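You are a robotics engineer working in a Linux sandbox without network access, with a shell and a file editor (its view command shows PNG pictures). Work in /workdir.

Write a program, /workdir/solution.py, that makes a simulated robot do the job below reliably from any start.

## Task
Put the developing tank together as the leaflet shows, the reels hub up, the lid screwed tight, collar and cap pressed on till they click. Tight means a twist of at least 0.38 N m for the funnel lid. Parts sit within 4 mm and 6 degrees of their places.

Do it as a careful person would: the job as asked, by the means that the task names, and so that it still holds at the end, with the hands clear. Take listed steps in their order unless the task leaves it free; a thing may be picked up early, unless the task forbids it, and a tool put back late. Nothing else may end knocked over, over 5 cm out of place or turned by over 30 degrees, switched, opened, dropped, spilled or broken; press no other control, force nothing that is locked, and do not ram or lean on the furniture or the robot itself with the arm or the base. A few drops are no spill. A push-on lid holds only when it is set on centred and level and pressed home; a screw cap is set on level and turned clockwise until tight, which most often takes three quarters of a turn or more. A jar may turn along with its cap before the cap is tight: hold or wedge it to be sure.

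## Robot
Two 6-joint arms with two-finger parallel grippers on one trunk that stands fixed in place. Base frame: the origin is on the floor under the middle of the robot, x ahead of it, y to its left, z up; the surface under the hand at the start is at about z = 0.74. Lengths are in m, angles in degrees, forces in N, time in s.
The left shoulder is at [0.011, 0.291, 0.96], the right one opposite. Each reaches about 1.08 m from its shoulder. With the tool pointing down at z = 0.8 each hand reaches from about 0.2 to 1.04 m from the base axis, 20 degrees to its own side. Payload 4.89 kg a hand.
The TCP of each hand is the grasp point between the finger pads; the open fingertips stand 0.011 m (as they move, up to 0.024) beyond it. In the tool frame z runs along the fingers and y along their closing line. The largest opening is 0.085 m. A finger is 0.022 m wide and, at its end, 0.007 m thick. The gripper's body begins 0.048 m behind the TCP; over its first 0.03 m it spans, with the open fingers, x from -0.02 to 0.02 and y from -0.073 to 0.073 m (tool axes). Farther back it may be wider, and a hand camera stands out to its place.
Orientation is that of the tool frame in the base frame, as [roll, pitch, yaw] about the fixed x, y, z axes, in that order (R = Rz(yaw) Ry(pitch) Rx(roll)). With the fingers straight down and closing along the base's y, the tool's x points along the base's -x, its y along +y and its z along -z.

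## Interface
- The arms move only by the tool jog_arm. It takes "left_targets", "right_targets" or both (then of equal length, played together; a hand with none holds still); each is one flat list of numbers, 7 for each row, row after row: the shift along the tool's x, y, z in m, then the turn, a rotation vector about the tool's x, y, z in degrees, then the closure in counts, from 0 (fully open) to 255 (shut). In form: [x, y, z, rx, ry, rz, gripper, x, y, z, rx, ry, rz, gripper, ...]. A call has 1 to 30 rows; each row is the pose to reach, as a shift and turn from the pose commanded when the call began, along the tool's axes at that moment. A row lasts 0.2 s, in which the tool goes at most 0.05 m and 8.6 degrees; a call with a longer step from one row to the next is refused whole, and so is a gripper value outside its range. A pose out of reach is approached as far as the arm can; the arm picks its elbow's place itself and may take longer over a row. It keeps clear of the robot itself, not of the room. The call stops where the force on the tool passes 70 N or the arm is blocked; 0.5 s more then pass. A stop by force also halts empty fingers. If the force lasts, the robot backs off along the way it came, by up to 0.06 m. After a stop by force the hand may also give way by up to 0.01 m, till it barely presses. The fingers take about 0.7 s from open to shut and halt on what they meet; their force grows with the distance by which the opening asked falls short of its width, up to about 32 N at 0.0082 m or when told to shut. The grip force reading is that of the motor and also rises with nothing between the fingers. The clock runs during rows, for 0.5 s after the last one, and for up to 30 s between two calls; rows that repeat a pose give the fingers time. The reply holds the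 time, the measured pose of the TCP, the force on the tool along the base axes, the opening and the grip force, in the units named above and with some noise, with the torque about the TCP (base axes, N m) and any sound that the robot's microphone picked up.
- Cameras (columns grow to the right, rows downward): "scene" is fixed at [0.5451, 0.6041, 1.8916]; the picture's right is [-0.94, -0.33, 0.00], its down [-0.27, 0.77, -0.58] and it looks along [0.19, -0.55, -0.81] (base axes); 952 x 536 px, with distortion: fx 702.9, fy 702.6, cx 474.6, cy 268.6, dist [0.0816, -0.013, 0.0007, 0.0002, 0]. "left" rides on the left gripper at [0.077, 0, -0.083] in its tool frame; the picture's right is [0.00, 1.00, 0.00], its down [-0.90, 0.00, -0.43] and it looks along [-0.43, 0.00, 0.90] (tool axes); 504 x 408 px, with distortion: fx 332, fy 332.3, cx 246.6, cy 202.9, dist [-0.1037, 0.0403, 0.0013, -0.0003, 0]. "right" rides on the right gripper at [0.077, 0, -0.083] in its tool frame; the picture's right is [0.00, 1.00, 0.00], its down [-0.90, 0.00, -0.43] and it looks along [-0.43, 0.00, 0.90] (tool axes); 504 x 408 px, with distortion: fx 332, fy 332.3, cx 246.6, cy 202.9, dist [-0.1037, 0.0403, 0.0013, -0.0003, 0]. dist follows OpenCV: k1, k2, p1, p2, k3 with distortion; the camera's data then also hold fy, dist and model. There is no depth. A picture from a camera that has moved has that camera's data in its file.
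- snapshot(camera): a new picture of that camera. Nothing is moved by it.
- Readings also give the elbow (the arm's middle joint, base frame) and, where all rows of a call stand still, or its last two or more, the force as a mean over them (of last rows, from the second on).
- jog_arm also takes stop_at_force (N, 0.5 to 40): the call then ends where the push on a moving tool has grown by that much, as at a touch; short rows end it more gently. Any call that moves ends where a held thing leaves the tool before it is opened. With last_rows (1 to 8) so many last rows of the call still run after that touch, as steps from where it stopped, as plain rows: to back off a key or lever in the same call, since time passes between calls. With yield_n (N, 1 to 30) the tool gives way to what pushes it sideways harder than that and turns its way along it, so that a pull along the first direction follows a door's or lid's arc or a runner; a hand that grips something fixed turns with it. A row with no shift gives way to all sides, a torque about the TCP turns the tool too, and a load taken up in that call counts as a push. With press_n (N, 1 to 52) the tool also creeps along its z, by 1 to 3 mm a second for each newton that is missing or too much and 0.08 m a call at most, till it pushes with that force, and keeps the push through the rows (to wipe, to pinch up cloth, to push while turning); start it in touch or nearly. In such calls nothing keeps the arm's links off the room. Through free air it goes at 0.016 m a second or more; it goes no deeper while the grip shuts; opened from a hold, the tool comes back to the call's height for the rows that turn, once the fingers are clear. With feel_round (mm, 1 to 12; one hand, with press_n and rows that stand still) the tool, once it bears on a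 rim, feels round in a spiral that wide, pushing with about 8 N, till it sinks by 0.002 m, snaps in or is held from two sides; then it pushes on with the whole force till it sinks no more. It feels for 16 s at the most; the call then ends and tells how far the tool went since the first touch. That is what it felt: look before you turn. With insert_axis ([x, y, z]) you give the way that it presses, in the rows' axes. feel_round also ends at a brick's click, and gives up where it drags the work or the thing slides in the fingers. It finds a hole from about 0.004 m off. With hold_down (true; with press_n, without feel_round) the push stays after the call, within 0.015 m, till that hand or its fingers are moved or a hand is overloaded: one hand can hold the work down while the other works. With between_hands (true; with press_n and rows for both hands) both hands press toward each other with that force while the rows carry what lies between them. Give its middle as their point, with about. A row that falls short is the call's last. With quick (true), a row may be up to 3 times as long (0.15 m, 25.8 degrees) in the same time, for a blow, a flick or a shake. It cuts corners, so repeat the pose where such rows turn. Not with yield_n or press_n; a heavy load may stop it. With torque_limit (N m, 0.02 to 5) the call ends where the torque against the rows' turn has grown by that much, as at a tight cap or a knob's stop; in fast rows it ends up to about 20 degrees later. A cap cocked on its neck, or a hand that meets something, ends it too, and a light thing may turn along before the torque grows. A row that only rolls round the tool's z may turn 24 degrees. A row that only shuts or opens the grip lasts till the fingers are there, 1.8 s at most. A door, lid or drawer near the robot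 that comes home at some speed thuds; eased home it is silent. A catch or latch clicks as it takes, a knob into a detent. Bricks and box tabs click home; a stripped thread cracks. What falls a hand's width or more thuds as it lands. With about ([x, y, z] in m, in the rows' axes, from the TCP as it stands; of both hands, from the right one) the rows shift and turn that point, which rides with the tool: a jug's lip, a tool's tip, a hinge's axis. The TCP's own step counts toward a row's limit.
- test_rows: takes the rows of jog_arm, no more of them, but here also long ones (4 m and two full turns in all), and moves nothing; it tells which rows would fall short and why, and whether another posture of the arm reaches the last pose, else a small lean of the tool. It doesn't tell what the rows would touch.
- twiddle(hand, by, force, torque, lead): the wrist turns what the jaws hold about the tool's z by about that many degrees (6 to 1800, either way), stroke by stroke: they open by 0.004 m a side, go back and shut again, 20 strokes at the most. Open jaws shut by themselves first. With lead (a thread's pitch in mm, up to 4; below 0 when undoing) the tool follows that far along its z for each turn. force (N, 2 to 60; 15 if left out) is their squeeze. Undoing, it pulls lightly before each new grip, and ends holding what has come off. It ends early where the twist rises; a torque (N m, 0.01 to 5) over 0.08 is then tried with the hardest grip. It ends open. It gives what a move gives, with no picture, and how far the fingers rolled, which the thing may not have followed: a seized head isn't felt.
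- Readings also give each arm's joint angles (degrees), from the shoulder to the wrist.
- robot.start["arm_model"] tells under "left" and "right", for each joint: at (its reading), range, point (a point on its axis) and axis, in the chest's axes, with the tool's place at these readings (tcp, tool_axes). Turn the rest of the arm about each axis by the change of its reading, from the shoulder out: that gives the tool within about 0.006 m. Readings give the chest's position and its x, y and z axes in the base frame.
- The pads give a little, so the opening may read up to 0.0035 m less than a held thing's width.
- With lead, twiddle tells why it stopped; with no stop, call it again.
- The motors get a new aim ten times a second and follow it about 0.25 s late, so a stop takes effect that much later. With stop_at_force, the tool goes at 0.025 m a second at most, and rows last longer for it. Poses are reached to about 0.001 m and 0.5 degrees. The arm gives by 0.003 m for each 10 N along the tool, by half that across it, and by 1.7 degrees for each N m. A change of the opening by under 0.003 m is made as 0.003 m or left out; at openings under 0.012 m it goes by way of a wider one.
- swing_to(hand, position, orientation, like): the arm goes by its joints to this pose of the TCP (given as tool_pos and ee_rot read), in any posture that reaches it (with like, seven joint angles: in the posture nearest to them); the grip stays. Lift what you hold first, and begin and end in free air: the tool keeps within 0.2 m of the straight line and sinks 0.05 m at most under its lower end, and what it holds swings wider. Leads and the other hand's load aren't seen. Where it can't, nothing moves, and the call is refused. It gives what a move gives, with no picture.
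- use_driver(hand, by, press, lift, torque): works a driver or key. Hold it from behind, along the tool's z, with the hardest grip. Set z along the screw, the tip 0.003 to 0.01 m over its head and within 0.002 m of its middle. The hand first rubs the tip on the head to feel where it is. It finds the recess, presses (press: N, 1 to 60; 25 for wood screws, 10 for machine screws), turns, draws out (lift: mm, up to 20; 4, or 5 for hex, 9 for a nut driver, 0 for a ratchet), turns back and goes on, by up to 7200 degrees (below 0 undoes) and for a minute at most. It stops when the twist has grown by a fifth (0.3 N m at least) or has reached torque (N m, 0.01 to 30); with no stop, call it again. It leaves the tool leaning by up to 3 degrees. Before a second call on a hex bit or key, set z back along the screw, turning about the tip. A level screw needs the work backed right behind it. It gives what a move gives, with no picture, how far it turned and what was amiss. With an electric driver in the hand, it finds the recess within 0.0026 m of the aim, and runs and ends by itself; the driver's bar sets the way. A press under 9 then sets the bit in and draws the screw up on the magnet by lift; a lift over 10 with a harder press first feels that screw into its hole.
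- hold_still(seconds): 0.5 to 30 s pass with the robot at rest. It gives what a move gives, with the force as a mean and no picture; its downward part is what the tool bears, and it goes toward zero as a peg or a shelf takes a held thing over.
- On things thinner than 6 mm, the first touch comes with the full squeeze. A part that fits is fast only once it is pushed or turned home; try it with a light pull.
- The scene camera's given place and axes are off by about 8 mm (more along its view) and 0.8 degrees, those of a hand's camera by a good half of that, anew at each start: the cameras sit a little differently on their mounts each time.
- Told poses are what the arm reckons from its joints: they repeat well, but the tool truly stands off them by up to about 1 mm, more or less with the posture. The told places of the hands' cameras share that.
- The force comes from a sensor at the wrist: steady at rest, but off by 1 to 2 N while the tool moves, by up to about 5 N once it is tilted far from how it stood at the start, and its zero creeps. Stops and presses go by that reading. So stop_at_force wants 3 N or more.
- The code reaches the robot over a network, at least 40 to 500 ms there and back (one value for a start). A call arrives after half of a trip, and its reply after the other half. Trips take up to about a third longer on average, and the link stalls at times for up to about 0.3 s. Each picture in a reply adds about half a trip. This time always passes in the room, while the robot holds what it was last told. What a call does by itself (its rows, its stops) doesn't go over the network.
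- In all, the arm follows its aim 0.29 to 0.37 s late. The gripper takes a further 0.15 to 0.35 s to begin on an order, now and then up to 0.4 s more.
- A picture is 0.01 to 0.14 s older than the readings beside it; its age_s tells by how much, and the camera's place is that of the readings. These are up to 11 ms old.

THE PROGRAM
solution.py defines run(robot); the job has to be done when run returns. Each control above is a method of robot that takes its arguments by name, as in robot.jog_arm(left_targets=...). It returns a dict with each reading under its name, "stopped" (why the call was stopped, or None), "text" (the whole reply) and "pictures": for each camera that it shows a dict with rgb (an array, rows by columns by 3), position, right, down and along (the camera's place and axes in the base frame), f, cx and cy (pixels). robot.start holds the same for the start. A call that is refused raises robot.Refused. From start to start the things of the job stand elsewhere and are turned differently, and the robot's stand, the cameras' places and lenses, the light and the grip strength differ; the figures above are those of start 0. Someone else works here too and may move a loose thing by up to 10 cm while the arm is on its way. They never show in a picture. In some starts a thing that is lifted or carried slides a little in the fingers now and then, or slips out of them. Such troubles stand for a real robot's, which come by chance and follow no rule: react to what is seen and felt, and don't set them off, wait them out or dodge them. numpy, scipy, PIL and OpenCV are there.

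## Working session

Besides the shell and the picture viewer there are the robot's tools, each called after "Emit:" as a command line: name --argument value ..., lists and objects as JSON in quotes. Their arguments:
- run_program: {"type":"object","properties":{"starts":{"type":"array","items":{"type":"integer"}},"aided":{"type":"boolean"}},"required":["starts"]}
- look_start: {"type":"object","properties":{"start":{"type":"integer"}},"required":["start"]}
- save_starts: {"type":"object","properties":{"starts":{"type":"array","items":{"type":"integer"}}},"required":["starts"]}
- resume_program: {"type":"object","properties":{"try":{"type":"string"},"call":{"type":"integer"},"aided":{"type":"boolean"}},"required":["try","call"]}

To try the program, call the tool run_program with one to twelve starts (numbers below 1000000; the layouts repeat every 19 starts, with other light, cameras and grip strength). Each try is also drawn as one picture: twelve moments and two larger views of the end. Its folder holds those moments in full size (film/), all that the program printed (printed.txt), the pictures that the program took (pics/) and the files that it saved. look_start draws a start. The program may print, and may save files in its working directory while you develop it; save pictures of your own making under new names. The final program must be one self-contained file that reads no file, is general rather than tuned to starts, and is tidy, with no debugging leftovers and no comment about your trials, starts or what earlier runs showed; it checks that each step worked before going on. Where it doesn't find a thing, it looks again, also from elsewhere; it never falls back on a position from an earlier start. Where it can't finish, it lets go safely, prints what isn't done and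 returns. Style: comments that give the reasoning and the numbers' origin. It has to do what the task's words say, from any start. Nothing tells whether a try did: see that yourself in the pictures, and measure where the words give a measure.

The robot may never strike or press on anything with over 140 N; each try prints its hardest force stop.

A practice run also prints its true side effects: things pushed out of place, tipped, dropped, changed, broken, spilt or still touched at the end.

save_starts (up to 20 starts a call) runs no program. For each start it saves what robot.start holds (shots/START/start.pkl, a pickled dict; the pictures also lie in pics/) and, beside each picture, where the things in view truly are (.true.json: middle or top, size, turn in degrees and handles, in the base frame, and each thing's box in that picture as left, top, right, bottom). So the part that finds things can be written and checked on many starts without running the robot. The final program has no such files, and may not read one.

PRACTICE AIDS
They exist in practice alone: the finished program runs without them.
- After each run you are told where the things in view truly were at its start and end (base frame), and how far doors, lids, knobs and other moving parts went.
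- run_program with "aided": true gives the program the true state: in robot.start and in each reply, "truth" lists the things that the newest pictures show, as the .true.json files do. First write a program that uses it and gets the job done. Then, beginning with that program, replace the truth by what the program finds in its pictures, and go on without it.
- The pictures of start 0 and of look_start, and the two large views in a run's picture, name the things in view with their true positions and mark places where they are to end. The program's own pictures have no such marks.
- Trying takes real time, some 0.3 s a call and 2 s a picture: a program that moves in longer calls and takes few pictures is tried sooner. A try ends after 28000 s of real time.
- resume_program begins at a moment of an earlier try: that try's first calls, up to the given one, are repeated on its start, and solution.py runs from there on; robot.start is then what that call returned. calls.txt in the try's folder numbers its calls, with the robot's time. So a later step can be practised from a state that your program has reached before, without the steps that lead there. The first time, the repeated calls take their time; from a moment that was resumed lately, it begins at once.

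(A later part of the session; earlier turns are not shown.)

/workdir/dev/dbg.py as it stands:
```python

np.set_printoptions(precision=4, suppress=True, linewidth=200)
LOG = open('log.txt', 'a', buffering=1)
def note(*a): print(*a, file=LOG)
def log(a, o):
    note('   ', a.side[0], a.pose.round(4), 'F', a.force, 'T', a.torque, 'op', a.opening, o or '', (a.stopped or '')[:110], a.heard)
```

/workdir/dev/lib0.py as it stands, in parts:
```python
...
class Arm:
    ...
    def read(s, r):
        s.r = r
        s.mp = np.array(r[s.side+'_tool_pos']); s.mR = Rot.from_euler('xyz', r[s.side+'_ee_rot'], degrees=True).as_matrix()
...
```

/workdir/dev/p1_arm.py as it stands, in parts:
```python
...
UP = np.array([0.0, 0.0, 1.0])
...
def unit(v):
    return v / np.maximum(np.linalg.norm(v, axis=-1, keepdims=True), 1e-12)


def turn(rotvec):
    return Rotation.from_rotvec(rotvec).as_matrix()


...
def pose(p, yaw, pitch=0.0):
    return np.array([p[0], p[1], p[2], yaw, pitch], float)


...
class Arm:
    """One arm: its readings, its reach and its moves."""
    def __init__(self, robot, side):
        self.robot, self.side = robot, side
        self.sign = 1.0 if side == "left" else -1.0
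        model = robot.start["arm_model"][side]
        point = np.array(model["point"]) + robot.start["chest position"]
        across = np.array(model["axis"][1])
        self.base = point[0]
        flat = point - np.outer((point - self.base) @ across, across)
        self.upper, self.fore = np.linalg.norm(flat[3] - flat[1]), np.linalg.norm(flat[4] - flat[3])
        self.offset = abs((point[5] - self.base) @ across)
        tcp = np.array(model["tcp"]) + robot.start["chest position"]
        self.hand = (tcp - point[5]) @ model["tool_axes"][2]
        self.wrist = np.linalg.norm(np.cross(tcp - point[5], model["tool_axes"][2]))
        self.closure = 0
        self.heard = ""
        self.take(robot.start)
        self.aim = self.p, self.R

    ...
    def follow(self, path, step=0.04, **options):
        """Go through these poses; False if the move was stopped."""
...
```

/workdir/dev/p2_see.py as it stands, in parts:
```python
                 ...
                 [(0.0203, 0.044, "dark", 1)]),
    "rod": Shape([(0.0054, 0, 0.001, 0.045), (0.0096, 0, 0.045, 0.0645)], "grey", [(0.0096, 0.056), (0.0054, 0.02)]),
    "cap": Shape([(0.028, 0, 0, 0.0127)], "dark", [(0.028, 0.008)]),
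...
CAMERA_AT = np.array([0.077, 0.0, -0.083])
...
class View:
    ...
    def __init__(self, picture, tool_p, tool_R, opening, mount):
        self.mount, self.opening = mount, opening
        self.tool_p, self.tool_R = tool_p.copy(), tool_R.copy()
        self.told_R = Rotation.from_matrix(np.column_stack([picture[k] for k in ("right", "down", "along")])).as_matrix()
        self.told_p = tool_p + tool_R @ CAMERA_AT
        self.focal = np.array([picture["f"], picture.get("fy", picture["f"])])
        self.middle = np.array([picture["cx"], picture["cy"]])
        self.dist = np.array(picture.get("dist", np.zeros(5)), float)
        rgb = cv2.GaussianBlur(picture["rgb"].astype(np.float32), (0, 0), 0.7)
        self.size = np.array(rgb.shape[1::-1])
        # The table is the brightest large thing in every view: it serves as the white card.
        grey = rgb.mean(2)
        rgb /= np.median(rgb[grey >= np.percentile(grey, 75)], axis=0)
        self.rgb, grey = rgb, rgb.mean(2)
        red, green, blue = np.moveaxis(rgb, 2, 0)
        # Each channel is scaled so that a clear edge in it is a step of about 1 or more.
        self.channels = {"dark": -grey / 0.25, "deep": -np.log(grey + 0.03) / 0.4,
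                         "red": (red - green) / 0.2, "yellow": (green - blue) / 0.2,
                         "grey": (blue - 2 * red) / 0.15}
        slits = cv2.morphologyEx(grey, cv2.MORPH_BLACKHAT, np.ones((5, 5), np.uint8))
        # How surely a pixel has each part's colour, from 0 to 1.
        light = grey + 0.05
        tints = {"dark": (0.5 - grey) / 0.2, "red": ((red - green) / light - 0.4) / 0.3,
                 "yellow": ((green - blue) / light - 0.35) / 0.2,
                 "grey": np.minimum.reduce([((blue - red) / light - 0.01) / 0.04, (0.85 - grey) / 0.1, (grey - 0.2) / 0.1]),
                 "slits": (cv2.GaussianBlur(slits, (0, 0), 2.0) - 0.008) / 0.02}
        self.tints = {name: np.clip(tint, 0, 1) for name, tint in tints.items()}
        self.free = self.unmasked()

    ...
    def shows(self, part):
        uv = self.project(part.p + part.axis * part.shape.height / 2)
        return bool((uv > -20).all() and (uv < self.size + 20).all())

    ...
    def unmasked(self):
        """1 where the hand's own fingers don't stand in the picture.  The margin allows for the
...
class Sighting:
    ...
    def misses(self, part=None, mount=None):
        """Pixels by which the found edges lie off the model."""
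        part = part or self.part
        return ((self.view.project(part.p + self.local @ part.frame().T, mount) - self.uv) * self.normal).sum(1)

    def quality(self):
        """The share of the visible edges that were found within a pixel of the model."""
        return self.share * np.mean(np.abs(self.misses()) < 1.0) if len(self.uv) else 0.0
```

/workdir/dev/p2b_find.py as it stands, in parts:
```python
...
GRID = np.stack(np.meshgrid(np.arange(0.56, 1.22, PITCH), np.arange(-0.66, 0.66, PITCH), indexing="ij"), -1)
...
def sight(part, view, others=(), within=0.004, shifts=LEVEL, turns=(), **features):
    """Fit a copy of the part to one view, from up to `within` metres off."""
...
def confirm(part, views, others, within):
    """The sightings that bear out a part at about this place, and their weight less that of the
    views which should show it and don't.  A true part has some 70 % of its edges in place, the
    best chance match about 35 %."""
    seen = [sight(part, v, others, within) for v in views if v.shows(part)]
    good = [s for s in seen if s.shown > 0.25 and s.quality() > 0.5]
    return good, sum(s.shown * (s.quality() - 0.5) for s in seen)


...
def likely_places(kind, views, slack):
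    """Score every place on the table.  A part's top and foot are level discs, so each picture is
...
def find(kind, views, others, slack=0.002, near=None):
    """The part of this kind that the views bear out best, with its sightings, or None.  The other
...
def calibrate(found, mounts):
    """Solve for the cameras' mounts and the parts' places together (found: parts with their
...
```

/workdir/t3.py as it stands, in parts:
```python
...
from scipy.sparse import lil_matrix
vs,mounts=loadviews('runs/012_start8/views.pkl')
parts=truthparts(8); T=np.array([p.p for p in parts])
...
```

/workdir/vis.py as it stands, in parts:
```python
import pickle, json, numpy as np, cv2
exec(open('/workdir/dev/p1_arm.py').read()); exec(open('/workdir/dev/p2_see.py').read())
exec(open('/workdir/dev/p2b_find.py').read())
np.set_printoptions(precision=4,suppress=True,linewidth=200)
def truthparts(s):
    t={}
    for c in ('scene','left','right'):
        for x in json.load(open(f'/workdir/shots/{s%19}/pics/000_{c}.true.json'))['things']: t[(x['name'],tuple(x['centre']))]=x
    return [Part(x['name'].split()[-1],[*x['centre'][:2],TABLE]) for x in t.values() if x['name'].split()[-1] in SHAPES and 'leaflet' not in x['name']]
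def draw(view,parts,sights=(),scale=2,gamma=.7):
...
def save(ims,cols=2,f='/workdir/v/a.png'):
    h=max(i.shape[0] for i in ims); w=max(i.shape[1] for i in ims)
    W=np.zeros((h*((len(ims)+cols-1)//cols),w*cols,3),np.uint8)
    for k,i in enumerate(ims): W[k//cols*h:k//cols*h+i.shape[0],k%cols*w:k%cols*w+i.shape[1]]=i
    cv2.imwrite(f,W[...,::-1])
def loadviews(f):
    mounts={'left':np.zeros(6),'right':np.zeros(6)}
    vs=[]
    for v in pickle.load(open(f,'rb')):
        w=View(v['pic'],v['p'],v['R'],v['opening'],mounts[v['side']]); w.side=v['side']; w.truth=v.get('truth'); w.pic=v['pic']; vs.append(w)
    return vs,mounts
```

View /workdir/v/a.png

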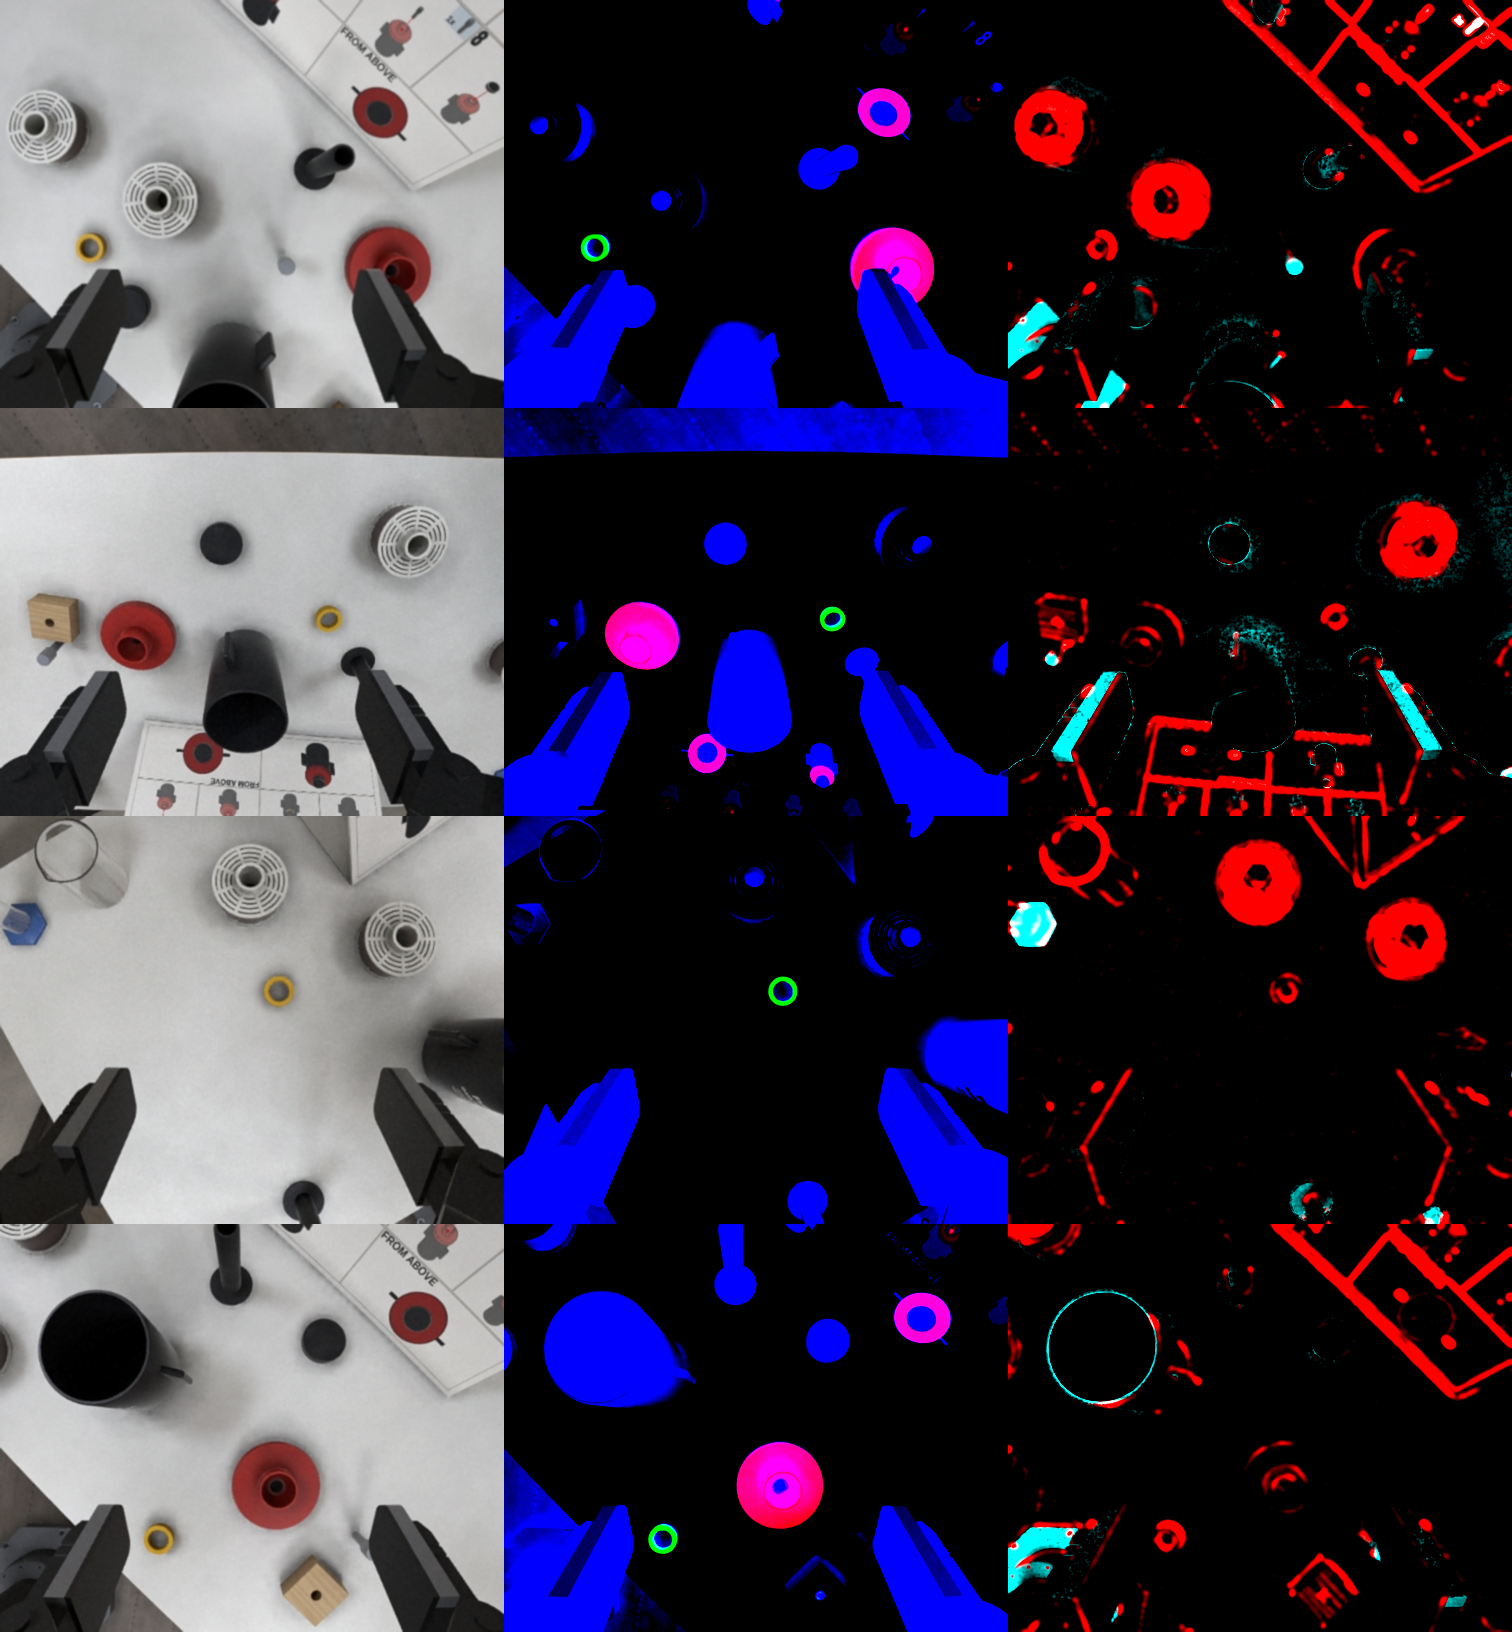

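```bash
cd /workdir; python3 - <<'E'
s=open('/workdir/dev/p2_see.py').read()
s=s.replace('[(0.0096, 0.056), (0.0054, 0.02)]','[(0.0096, 0.063)]').replace('''tints = {"dark": (0.5 - grey) / 0.2,''','''tints = {"dark": (0.5 - rgb.max(2)) / 0.2,''')
open('/workdir/dev/p2_see.py','w').write(s)
E
cat > t6.py <<'E'
from vis import *
import sys,time,glob
def survey(vs,mounts):
    found=[]
    for kind in ('lid','reel','reel','collar','tank'):
        f=find(kind,vs,[p for p,_ in found],slack=.008)
        if f: found.append(f)
    calibrate(found,list(mounts.values()))
    parts=[p for p,_ in found]
    for v in vs: v.free=v.unmasked()
    for kind in ('column','cap','rod'):
        f=find(kind,vs,parts)
        if f: parts.append(f[0])
    cf=[confirm(p,vs,[o for o in parts if o is not p],.003) for p in parts]
    calibrate([(p,c[0]) for p,c in zip(parts,cf)],list(mounts.values()))
    return parts,cf
if __name__=='__main__':
  for d in sorted(glob.glob('runs/013_start*')):
    s=int(d.split('start')[1]); t0=time.time()
    vs,mounts=loadviews(d+'/views.pkl'); T=truthparts(s)
    if len(sys.argv)>1: vs=[v for i,v in enumerate(vs) if str(i%5) in sys.argv[1]]
    parts,cf=survey(vs,mounts)
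    out=[]
    for p,c in zip(parts,cf):
        t=min([t for t in T if t.kind==p.kind],key=lambda t:np.linalg.norm(t.p-p.p)); e=(p.p-t.p)*1e3
        out.append(f"{p.kind[:3]} {e[0]:.1f},{e[1]:.1f} n{len(c[0])} w{c[1]:.1f}")
    print(s,len(parts),f'{time.time()-t0:.0f}s',' | '.join(out))
    if s==8: print([np.r_[np.degrees(m[:3]),m[3:]*1e3].round(2) for m in mounts.values()])
E
python3 t6.py
```

```text
0 8 14s lid 0.4,0.1 n6 w1.9 | ree 0.5,0.4 n7 w2.9 | ree 0.5,-0.4 n6 w2.4 | col 0.6,0.3 n5 w1.7 | tan -0.5,-0.1 n4 w1.2 | col 0.4,0.0 n5 w1.9 | cap 0.2,-0.1 n7 w2.6 | rod 0.2,-0.1 n8 w3.5
11 7 12s lid 0.2,-0.0 n8 w3.1 | ree 0.6,0.0 n4 w1.1 | col 0.2,-0.1 n7 w1.9 | tan 0.4,-0.7 n6 w1.5 | col -0.3,0.3 n5 w1.4 | cap 0.3,0.1 n8 w3.4 | rod 0.7,0.4 n7 w2.1
12 8 13s lid -0.2,-0.6 n6 w2.6 | ree 0.0,-0.1 n6 w2.4 | ree 0.2,-0.1 n3 w1.3 | col -0.6,-0.5 n6 w2.3 | tan 0.1,0.2 n5 w1.2 | col 0.1,0.1 n6 w2.5 | cap -0.2,-0.4 n8 w3.8 | rod -0.4,0.1 n3 w0.4
15 8 11s lid 0.8,-0.2 n6 w2.6 | ree 0.5,-0.2 n6 w2.1 | ree 0.9,-0.9 n4 w1.1 | col 0.8,-0.4 n3 w1.3 | tan 0.1,-0.6 n4 w1.0 | col 1.4,-0.8 n2 w0.7 | cap 0.7,-0.7 n7 w3.0 | rod 0.7,-0.1 n7 w2.7
17 8 11s lid 0.3,0.8 n8 w3.1 | ree 0.2,0.4 n7 w2.6 | ree 0.3,0.1 n7 w2.1 | col -0.2,-0.3 n4 w1.5 | tan 0.5,-0.2 n5 w0.8 | col 0.3,0.5 n6 w2.1 | cap 0.3,0.0 n8 w3.7 | rod 0.8,0.7 n7 w2.5
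18 8 13s lid -1.6,0.9 n7 w3.1 | ree 0.5,-1.0 n5 w1.8 | ree 0.5,-2.3 n4 w1.4 | col -1.2,0.6 n7 w2.5 | tan 0.0,-1.4 n5 w1.7 | col -1.2,-1.4 n6 w1.7 | cap -1.8,-0.4 n7 w2.7 | rod -1.1,1.0 n6 w1.8
3 8 13s lid 0.4,0.7 n4 w1.5 | ree 0.5,0.1 n8 w2.6 | ree -0.0,-0.3 n4 w1.1 | col -0.3,0.3 n4 w1.2 | tan -0.1,0.2 n6 w1.3 | col -0.0,0.2 n7 w2.2 | cap 0.6,-0.3 n5 w2.2 | rod 0.7,0.3 n3 w1.3
4 8 14s lid -0.7,0.1 n7 w2.6 | ree -0.5,-0.8 n7 w2.6 | ree -0.8,-1.0 n5 w2.1 | col -0.7,-0.5 n7 w2.6 | tan -0.2,-0.1 n5 w1.3 | col 0.0,-0.9 n3 w1.5 | cap -0.2,0.1 n3 w1.5 | rod -0.4,0.5 n8 w3.0
5 8 14s lid 0.1,0.4 n7 w3.0 | ree 0.6,-0.2 n3 w1.2 | ree 0.9,-0.3 n3 w1.1 | col 1.0,0.3 n8 w3.1 | tan 0.0,0.1 n4 w0.9 | col 0.1,0.9 n6 w2.0 | cap 0.6,0.5 n7 w3.1 | rod 0.1,0.5 n3 w1.4
6 8 15s lid -0.8,-0.8 n6 w2.5 | ree -0.4,-0.3 n8 w2.7 | ree -0.2,-0.6 n5 w2.0 | col -0.5,0.1 n8 w3.1 | tan -0.3,0.3 n5 w0.9 | col -0.1,-0.2 n8 w3.2 | cap -1.3,0.1 n4 w1.8 | rod -1.0,-0.1 n4 w1.5
8 8 13s lid 0.3,0.7 n8 w3.2 | ree 1.1,0.8 n8 w2.8 | ree 0.9,0.6 n3 w1.2 | col 1.5,0.9 n6 w1.9 | tan 0.6,0.8 n4 w1.2 | col 1.3,1.1 n6 w2.2 | cap 1.1,1.0 n7 w3.0 | rod 0.0,0.0 n7 w2.8
[array([-0.45,  0.33,  0.34, -2.46, -1.55,  3.18]), array([ 0.29, -0.42,  0.06, -1.47,  3.29, -0.42])]
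9 8 11s lid -0.5,0.0 n8 w3.2 | ree -0.5,-0.7 n3 w1.0 | ree -0.7,-0.1 n2 w0.8 | col -1.0,-0.6 n4 w1.3 | tan -0.5,-0.1 n6 w1.3 | col 0.0,0.4 n7 w1.5 | cap -0.0,-0.1 n6 w2.6 | rod -0.7,-0.1 n8 w3.0
```

```bash
cd /workdir; cat > t7.py <<'E'
from vis import *
from t6 import survey
vs,mounts=loadviews('runs/013_start11/views.pkl'); T=truthparts(11)
parts,cf=survey(vs,mounts)
print([(p.kind,p.p.round(3)) for p in parts if p.kind=='reel'])
sc=likely_places('reel',vs,.008); print(sc.max())
for t in T:
    if t.kind=='reel':
        ij=np.unravel_index(np.linalg.norm(GRID-t.p[:2],axis=2).argmin(),sc.shape); print(t.p,sc[ij],[(i,round(s.shown,2),round(s.quality(),2)) for i,s in ((i,sight(t,v,[o for o in T if o is not t])) for i,v in enumerate(vs) if v.shows(t))])
save([draw(vs[i],T,scale=1) for i in (0,1,2,3,4,7)],3)
E
python3 t7.py
```

```text
[('reel', array([0.775, 0.371, 0.74 ]))]
0.5109745569661124
[0.986 0.438 0.74 ] 0.4208706413846452 [(0, np.float64(1.0), np.float64(0.33)), (1, np.float64(1.0), np.float64(0.89)), (2, np.float64(0.0), np.float64(1.0)), (3, np.float64(0.39), np.float64(0.31))]
[0.774 0.371 0.74 ] 0.5109745569661124 [(0, np.float64(1.0), np.float64(0.8)), (1, np.float64(0.92), np.float64(0.85)), (2, np.float64(0.0), 0.0), (3, np.float64(1.0), np.float64(0.76)), (4, np.float64(0.44), np.float64(0.92))]
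```

View /workdir/v/a.png

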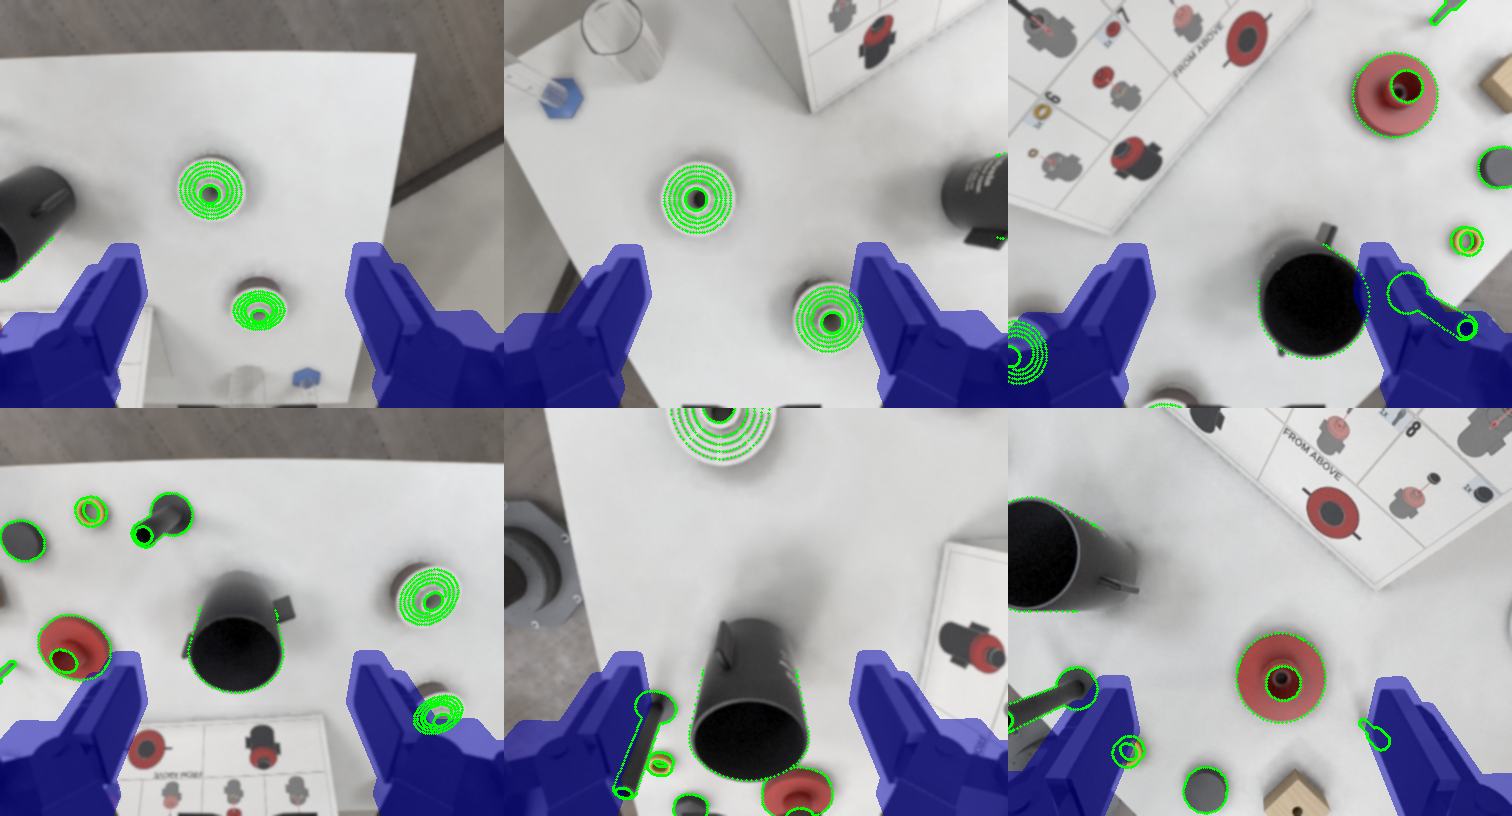

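```bash
cd /workdir; python3 - <<'E'
s=open('/workdir/dev/p2b_find.py').read()
s=s.replace('''    return good, sum(s.shown * (s.quality() - 0.5) for s in seen)''','''    return good, sum(s.shown * (s.quality() - 0.5) * (1.0 if s in good else 0.3) for s in seen)''')
open('/workdir/dev/p2b_find.py','w').write(s)
from vis import *
for f in ('runs/012_start8','runs/013_start18','runs/013_start5'):
  D=[]
  for v in pickle.load(open(f+'/views.pkl','rb')):
    p=v['pic']; C=np.column_stack([p[k] for k in ('right','down','along')])
    D.append(np.r_[(v['R'].T@(p['position']-v['p'])-CAMERA_AT)*1e3, Rotation.from_matrix(v['R'].T@C).as_euler('xyz',degrees=True),p['age_s']])
  D=np.array(D); print(D[:10].round(2)); print(D.std(0))
E
```

```text
[[  0.4    1.    -0.2  -25.56   0.05  90.     0.03]
 [  0.5   -0.21  -0.1  -25.44   0.05  89.89   0.04]
 [ -1.04   0.57  -0.33 -25.52  -0.02  89.96   0.04]
 [ -0.96  -0.61  -0.05 -25.57  -0.04  89.92   0.04]
 [  0.6    0.99   0.2  -25.48   0.02  89.94   0.05]
 [  0.85  -0.06   0.04 -25.48   0.01  89.95   0.03]
 [ -0.97   0.93  -0.24 -25.52   0.02  90.01   0.04]
 [ -0.83  -0.2   -0.27 -25.54  -0.05  89.97   0.04]
 [ -0.39   0.87  -0.77 -25.32  -0.02  90.     0.05]
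 [  0.52  -0.25  -0.24 -25.49  -0.02  89.88   0.03]]
[0.6752 0.5955 0.5428 0.0503 0.0355 0.0467 0.0086]
[[  0.59  -0.18   0.07 -25.44  -0.11  89.96   0.04]
 [  0.27   0.61  -0.07 -25.57   0.12  89.84   0.02]
 [  0.7    0.9   -0.14 -25.45   0.18  89.94   0.04]
 [  0.4   -1.09  -0.5  -25.39  -0.01  89.91   0.02]
 [ -1.    -0.44   0.1  -25.52  -0.13  89.86   0.04]
 [  0.65   0.46   0.34 -25.41  -0.02  89.93   0.03]
 [ -0.43  -0.7    0.8  -25.66  -0.06  89.96   0.04]
 [ -0.08  -0.91   0.69 -25.58  -0.08  89.94   0.04]
 [ -0.04   0.69   0.66 -25.33  -0.01  89.95   0.04]
 [ -0.56   0.25   1.43 -25.41   0.13  89.98   0.03]]
[0.5441 0.6816 0.5363 0.0955 0.1015 0.0431 0.0068]
[[  0.3   -0.2   -0.3  -25.57   0.01  89.91   0.03]
 [ -0.25   1.09  -0.44 -25.38  -0.15  89.96   0.04]
 [ -0.11   0.48  -0.8  -25.33  -0.04  89.97   0.04]
 [  0.35  -0.67  -0.54 -25.55  -0.01  89.9    0.04]
 [ -0.75  -0.69  -0.53 -25.43   0.11  89.86   0.02]
 [  0.04   0.78   0.04 -25.61   0.01  90.     0.02]
 [ -0.12  -0.81   1.29 -25.51  -0.06  89.93   0.05]
 [  0.25  -0.56   1.22 -25.5   -0.04  89.79   0.02]
 [  0.04   0.71   0.74 -25.61  -0.03  89.9    0.03]
 [ -1.16   0.14   0.53 -25.43  -0.06  89.91   0.04]]
[0.4549 0.6687 0.7293 0.0915 0.0638 0.0564 0.0109]
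```

```bash
cd /workdir; cat > t8.py <<'E'
from vis import *
from t6 import survey
for f,s in (('runs/012_start8',8),('runs/013_start18',18),('runs/013_start5',5),('runs/013_start4',4)):
    vs,mounts=loadviews(f+'/views.pkl'); T=truthparts(s); parts=truthparts(s)
    for w in (.008,.002):
        found=[(p,confirm(p,vs,[o for o in parts if o is not p],w)[0]) for p in parts]
        calibrate(found,list(mounts.values()))
    base=[(v.told_p.copy(),v.told_R.copy()) for v in vs]
    C=turn(np.mean([Rotation.from_matrix(v.tool_R.T@v.told_R).as_rotvec() for v in vs],0))
    for k,kr in ((-1,1),(-.5,1),(0,1),(.5,1),(1,1),(0,0),(0,-1)):
        for v,(p,R) in zip(vs,base):
            v.told_p=p+k*(v.pic['position']-p); R0=v.tool_R@C; v.told_R=R0@turn(kr*Rotation.from_matrix(R0.T@R).as_rotvec())
        calibrate(found,list(mounts.values()))
        r=np.concatenate([x.misses(p) for p,S in found for x in S])
        e=np.array([p.p-t.p for p,t in zip(parts,T)])[:,:2]*1e3
        print(s,k,kr,'mad',np.median(np.abs(r)).round(3),'mean err',e.mean(0).round(2),'rms',np.sqrt((e**2).mean()).round(2))
E
python3 t8.py
```

```text
8 -1 1 mad 0.477 mean err [ 0.58 -0.08] rms 0.71
8 -0.5 1 mad 0.353 mean err [0.6  0.18] rms 0.62
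8 0 1 mad 0.25 mean err [0.62 0.42] rms 0.64
8 0.5 1 mad 0.248 mean err [0.65 0.67] rms 0.78
8 1 1 mad 0.309 mean err [0.67 0.94] rms 0.98
8 0 0 mad 0.258 mean err [0.62 0.31] rms 0.62
8 0 -1 mad 0.365 mean err [0.61 0.19] rms 0.61
18 -1 1 mad 0.296 mean err [-0.33 -0.21] rms 0.89
18 -0.5 1 mad 0.312 mean err [-0.55 -0.37] rms 1.06
18 0 1 mad 0.322 mean err [-0.76 -0.53] rms 1.27
18 0.5 1 mad 0.344 mean err [-0.96 -0.68] rms 1.51
18 1 1 mad 0.362 mean err [-1.16 -0.83] rms 1.77
18 0 0 mad 0.34 mean err [ 0.11 -0.08] rms 0.97
18 0 -1 mad 0.43 mean err [0.96 0.37] rms 1.14
5 -1 1 mad 0.303 mean err [0.82 0.09] rms 0.69
5 -0.5 1 mad 0.282 mean err [0.67 0.16] rms 0.57
5 0 1 mad 0.277 mean err [0.52 0.24] rms 0.53
5 0.5 1 mad 0.294 mean err [0.36 0.33] rms 0.58
5 1 1 mad 0.326 mean err [0.21 0.42] rms 0.71
5 0 0 mad 0.27 mean err [-0.05  0.28] rms 0.44
5 0 -1 mad 0.308 mean err [-0.62  0.3 ] rms 0.73
4 -1 1 mad 0.3 mean err [-0.14  0.12] rms 0.53
4 -0.5 1 mad 0.248 mean err [-0.28 -0.1 ] rms 0.46
4 0 1 mad 0.219 mean err [-0.42 -0.33] rms 0.55
4 0.5 1 mad 0.237 mean err [-0.57 -0.57] rms 0.76
4 1 1 mad 0.284 mean err [-0.73 -0.8 ] rms 1.01
4 0 0 mad 0.231 mean err [-0.41 -0.5 ] rms 0.64
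4 0 -1 mad 0.291 mean err [-0.4  -0.68] rms 0.77
```

```bash
cd /workdir; cat > dev/e13.py <<'E'
def run(robot):
    L,Rt=Arm(robot,'left'),Arm(robot,'right')
    for a in (L,Rt): a.follow([pose((.55,a.sign*.55,1.1),0)])
    rng=np.random.default_rng(0)
    a=L
    for mode in (0,1,2,0,1,2,0,1,2):
        q=pose((rng.uniform(.68,.8),rng.uniform(.0,.3),1.0),rng.uniform(-90,90))
        a.follow([q+[0,.08,.03,0,0]]); a.follow([q]); errs=[(a.pose-q)]
        for i in range(4):
            a.aim=(a.p,a.aim[1])
            t=np.cross(UP,unit((q[:3]-a.base)*[1,1,0]))
            off=np.r_[[.003*t+.005*UP,.005*UP,0*UP][mode],0,0]
            a.follow([q+off,q+off,q] if mode<2 else [q]); errs.append(a.pose-q)
        for i in range(3):
            a.aim=(a.p,a.aim[1]) if i==0 else a.aim
            if i==0: q0=a.pose.copy(); q0[3:]=q[3:]
            a.follow([q0-[0,0,.01*(i+1)**2,0,0]],step=.004,stop_at_force=4); errs.append(a.pose-q+[0,0,.01*(i+1)**2,0,0])
        print(mode,' '.join('(%.1f %.1f %.1f)'%tuple(e[:3]*1e3) for e in errs))
E
cat dev/p1_arm.py dev/dbg.py dev/e13.py > solution.py
```

```text
(no output)
```

Emit:
run_program --starts '[8,18]' --aided true

```text
start 8: the program ran to its end; ended at 169 s after 83 calls; force stops 0; side effects: none; picture: runs/014_start8/film.png
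truly, at the start (base frame, m): developing tank middle [0.709, -0.057, 0.813], turned -87.0 degrees; centre column middle [0.912, 0.2, 0.807], turned 88.0 degrees; film reel middle [0.859, 0.402, 0.767], turned -164.0 degrees; film reel middle [0.871, 0.075, 0.767], turned 89.0 degrees; stirring rod middle [0.824, -0.223, 0.773], turned -169.0 degrees; reel collar middle [0.803, 0.297, 0.746], turned -38.0 degrees; funnel lid middle [0.912, -0.124, 0.762], turned 15.0 degrees; tank cap middle [0.665, 0.133, 0.748], turned -72.0 degrees; rod holder middle [0.77, -0.29, 0.755], turned -90.0 degrees
truly, at the end (base frame, m): developing tank middle [0.709, -0.057, 0.813], turned -87.0 degrees; centre column middle [0.912, 0.2, 0.807], turned 88.0 degrees; film reel middle [0.859, 0.402, 0.767], turned -164.0 degrees; film reel middle [0.871, 0.075, 0.767], turned 89.0 degrees; stirring rod middle [0.824, -0.223, 0.773], turned -169.0 degrees; reel collar middle [0.803, 0.297, 0.746], turned -38.0 degrees; funnel lid middle [0.912, -0.124, 0.762], turned 15.0 degrees; tank cap middle [0.665, 0.133, 0.748], turned -72.0 degrees; tank leaflet middle [1.144, 0.103, 0.873], turned -81.0 degrees; rod holder middle [0.77, -0.29, 0.755], turned -90.0 degrees
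0 (0.1 -0.2 0.2) (-0.0 0.3 -0.3) (-0.1 0.5 0.3) (0.7 -0.6 -0.5) (0.2 0.6 0.5) (-0.3 0.4 0.1) (-0.5 0.3 0.2) (-0.4 0.4 0.4)
1 (0.2 -0.1 -0.3) (0.2 0.0 0.0) (0.1 -0.1 0.0) (-0.1 -0.1 -0.2) (-0.2 -0.2 -0.3) (-0.5 -0.1 -0.2) (0.0 -0.3 -0.6) (-0.5 0.6 0.2)
2 (0.2 -0.1 -0.5) (0.2 0.3 0.9) (0.2 -0.0 -0.2) (-0.8 -0.2 0.0) (0.5 0.4 -0.3) (0.3 -0.0 0.2) (0.4 -0.0 -0.0) (0.5 0.2 -0.5)
0 (-0.0 -0.6 0.0) (-0.3 0.8 0.1) (0.2 -0.2 0.0) (0.1 0.0 0.1) (-0.2 0.1 -0.5) (0.2 -0.2 -0.1) (-0.0 0.1 -0.3) (-0.3 0.0 -0.5)
1 (-0.7 -0.1 -0.5) (0.7 -0.5 1.3) (-0.3 0.5 -0.5) (0.0 -0.6 0.0) (0.3 0.9 0.0) (0.3 0.9 0.1) (0.6 0.5 -0.1) (0.5 0.2 0.1)
2 (0.1 -0.5 -0.5) (-0.1 -0.5 0.1) (-0.6 0.7 0.2) (1.1 0.1 0.6) (-0.2 -0.3 -0.8) (0.3 -0.5 -0.8) (-0.6 0.0 -0.9) (-0.5 -0.5 -0.9)
0 (-1.1 -0.2 -0.1) (0.7 0.7 0.7) (-0.1 -0.6 -0.4) (-0.5 0.5 0.4) (0.7 -0.4 -0.9) (0.7 -0.2 -0.6) (0.6 -0.5 -0.6) (0.5 -0.5 -0.6)
1 (-0.0 -0.7 -0.1) (-0.5 0.6 0.1) (0.2 -0.1 0.0) (0.3 -0.1 0.1) (-0.4 0.5 -0.3) (-0.1 0.6 -0.0) (0.2 0.5 0.1) (-0.3 0.0 -0.7)
2 (0.1 -0.8 -0.3) (-0.4 0.5 0.2) (-0.1 -0.6 0.1) (0.3 0.5 0.1) (-0.1 -0.5 0.1) (0.3 -0.5 0.4) (-0.0 -0.1 -0.3) (0.6 -0.1 0.4)

start 18: the program ran to its end; ended at 158 s after 83 calls; force stops 0; side effects: none; picture: runs/014_start18/film.png
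truly, at the start (base frame, m): developing tank middle [0.861, 0.069, 0.813], turned -60.0 degrees; centre column middle [1.025, 0.068, 0.807], turned -19.0 degrees; film reel middle [0.903, 0.319, 0.767], turned 143.0 degrees; film reel middle [0.723, 0.249, 0.767], turned 35.0 degrees; stirring rod middle [0.908, -0.284, 0.773], turned 48.0 degrees; reel collar middle [0.724, -0.102, 0.746], turned 48.0 degrees; funnel lid middle [0.881, -0.159, 0.762], turned 34.0 degrees; tank cap middle [1.056, -0.07, 0.748], turned -118.0 degrees; rod holder middle [0.82, -0.29, 0.755], turned -90.0 degrees
truly, at the end (base frame, m): developing tank middle [0.861, 0.069, 0.813], turned -60.0 degrees; centre column middle [1.025, 0.068, 0.807], turned -19.0 degrees; film reel middle [0.903, 0.319, 0.767], turned 143.0 degrees; film reel middle [0.723, 0.249, 0.767], turned 35.0 degrees; stirring rod middle [0.908, -0.284, 0.773], turned 48.0 degrees; reel collar middle [0.724, -0.102, 0.746], turned 48.0 degrees; funnel lid middle [0.881, -0.159, 0.762], turned 34.0 degrees; tank cap middle [1.056, -0.07, 0.748], turned -118.0 degrees; rod holder middle [0.82, -0.29, 0.755], turned -90.0 degrees
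0 (-0.6 0.8 -0.3) (0.5 -0.7 -0.2) (0.4 0.6 -0.2) (-0.6 -0.1 -0.3) (0.3 -0.6 -0.2) (0.2 -0.5 0.5) (0.7 0.1 -0.5) (0.3 -0.7 -0.1)
1 (-0.2 -0.6 -0.6) (0.5 0.9 0.5) (-0.1 0.1 0.0) (-0.2 0.0 0.0) (0.0 -0.4 0.0) (-0.1 -0.5 -0.1) (0.0 -0.7 -0.1) (-0.5 -0.4 0.1)
2 (0.1 -0.2 -0.2) (0.0 -0.0 -0.2) (0.0 -0.0 -0.2) (0.1 0.1 1.1) (0.1 0.3 -0.2) (0.1 -0.0 -0.5) (0.3 -0.0 -0.2) (0.1 0.3 -1.0)
0 (0.4 -0.3 -0.2) (-0.6 0.4 0.3) (0.4 -0.1 -0.4) (-0.5 0.5 0.6) (0.4 -0.3 -0.2) (0.3 -0.1 -0.5) (0.7 -0.2 -0.4) (0.7 -0.3 -0.5)
1 (-0.4 0.0 -0.1) (-0.6 -0.3 0.8) (0.7 0.0 -0.1) (-0.3 0.1 -0.2) (-0.3 -0.1 0.2) (-0.3 -0.1 0.2) (-0.4 -0.1 -0.2) (-0.5 -0.3 -0.3)
2 (1.0 -0.7 0.1) (-0.1 -0.1 0.2) (-0.1 -0.1 0.2) (-0.1 -0.1 0.2) (0.2 -0.1 -0.8) (0.2 -0.3 -0.1) (0.5 -0.2 -0.8) (0.2 -0.2 -0.4)
0 (0.2 -0.2 -0.3) (0.1 -0.0 -0.3) (0.3 0.1 0.8) (0.1 0.1 -0.1) (-0.2 -0.2 -0.4) (-0.4 -0.5 -0.3) (-0.5 -0.4 -0.4) (-0.6 0.2 -0.4)
1 (-0.1 0.2 -0.3) (-0.2 0.2 0.0) (-0.1 0.2 0.1) (0.9 -0.4 0.4) (-0.8 -0.5 -0.4) (-0.5 -0.6 -0.3) (-0.7 -0.7 -0.4) (-1.3 -0.2 0.0)
2 (-0.2 -0.0 0.0) (-0.2 0.2 0.1) (0.4 -0.5 0.2) (-0.5 0.2 0.3) (0.6 0.4 0.0) (0.7 0.2 0.1) (0.8 0.1 -0.2) (-0.3 0.8 0.2)
```

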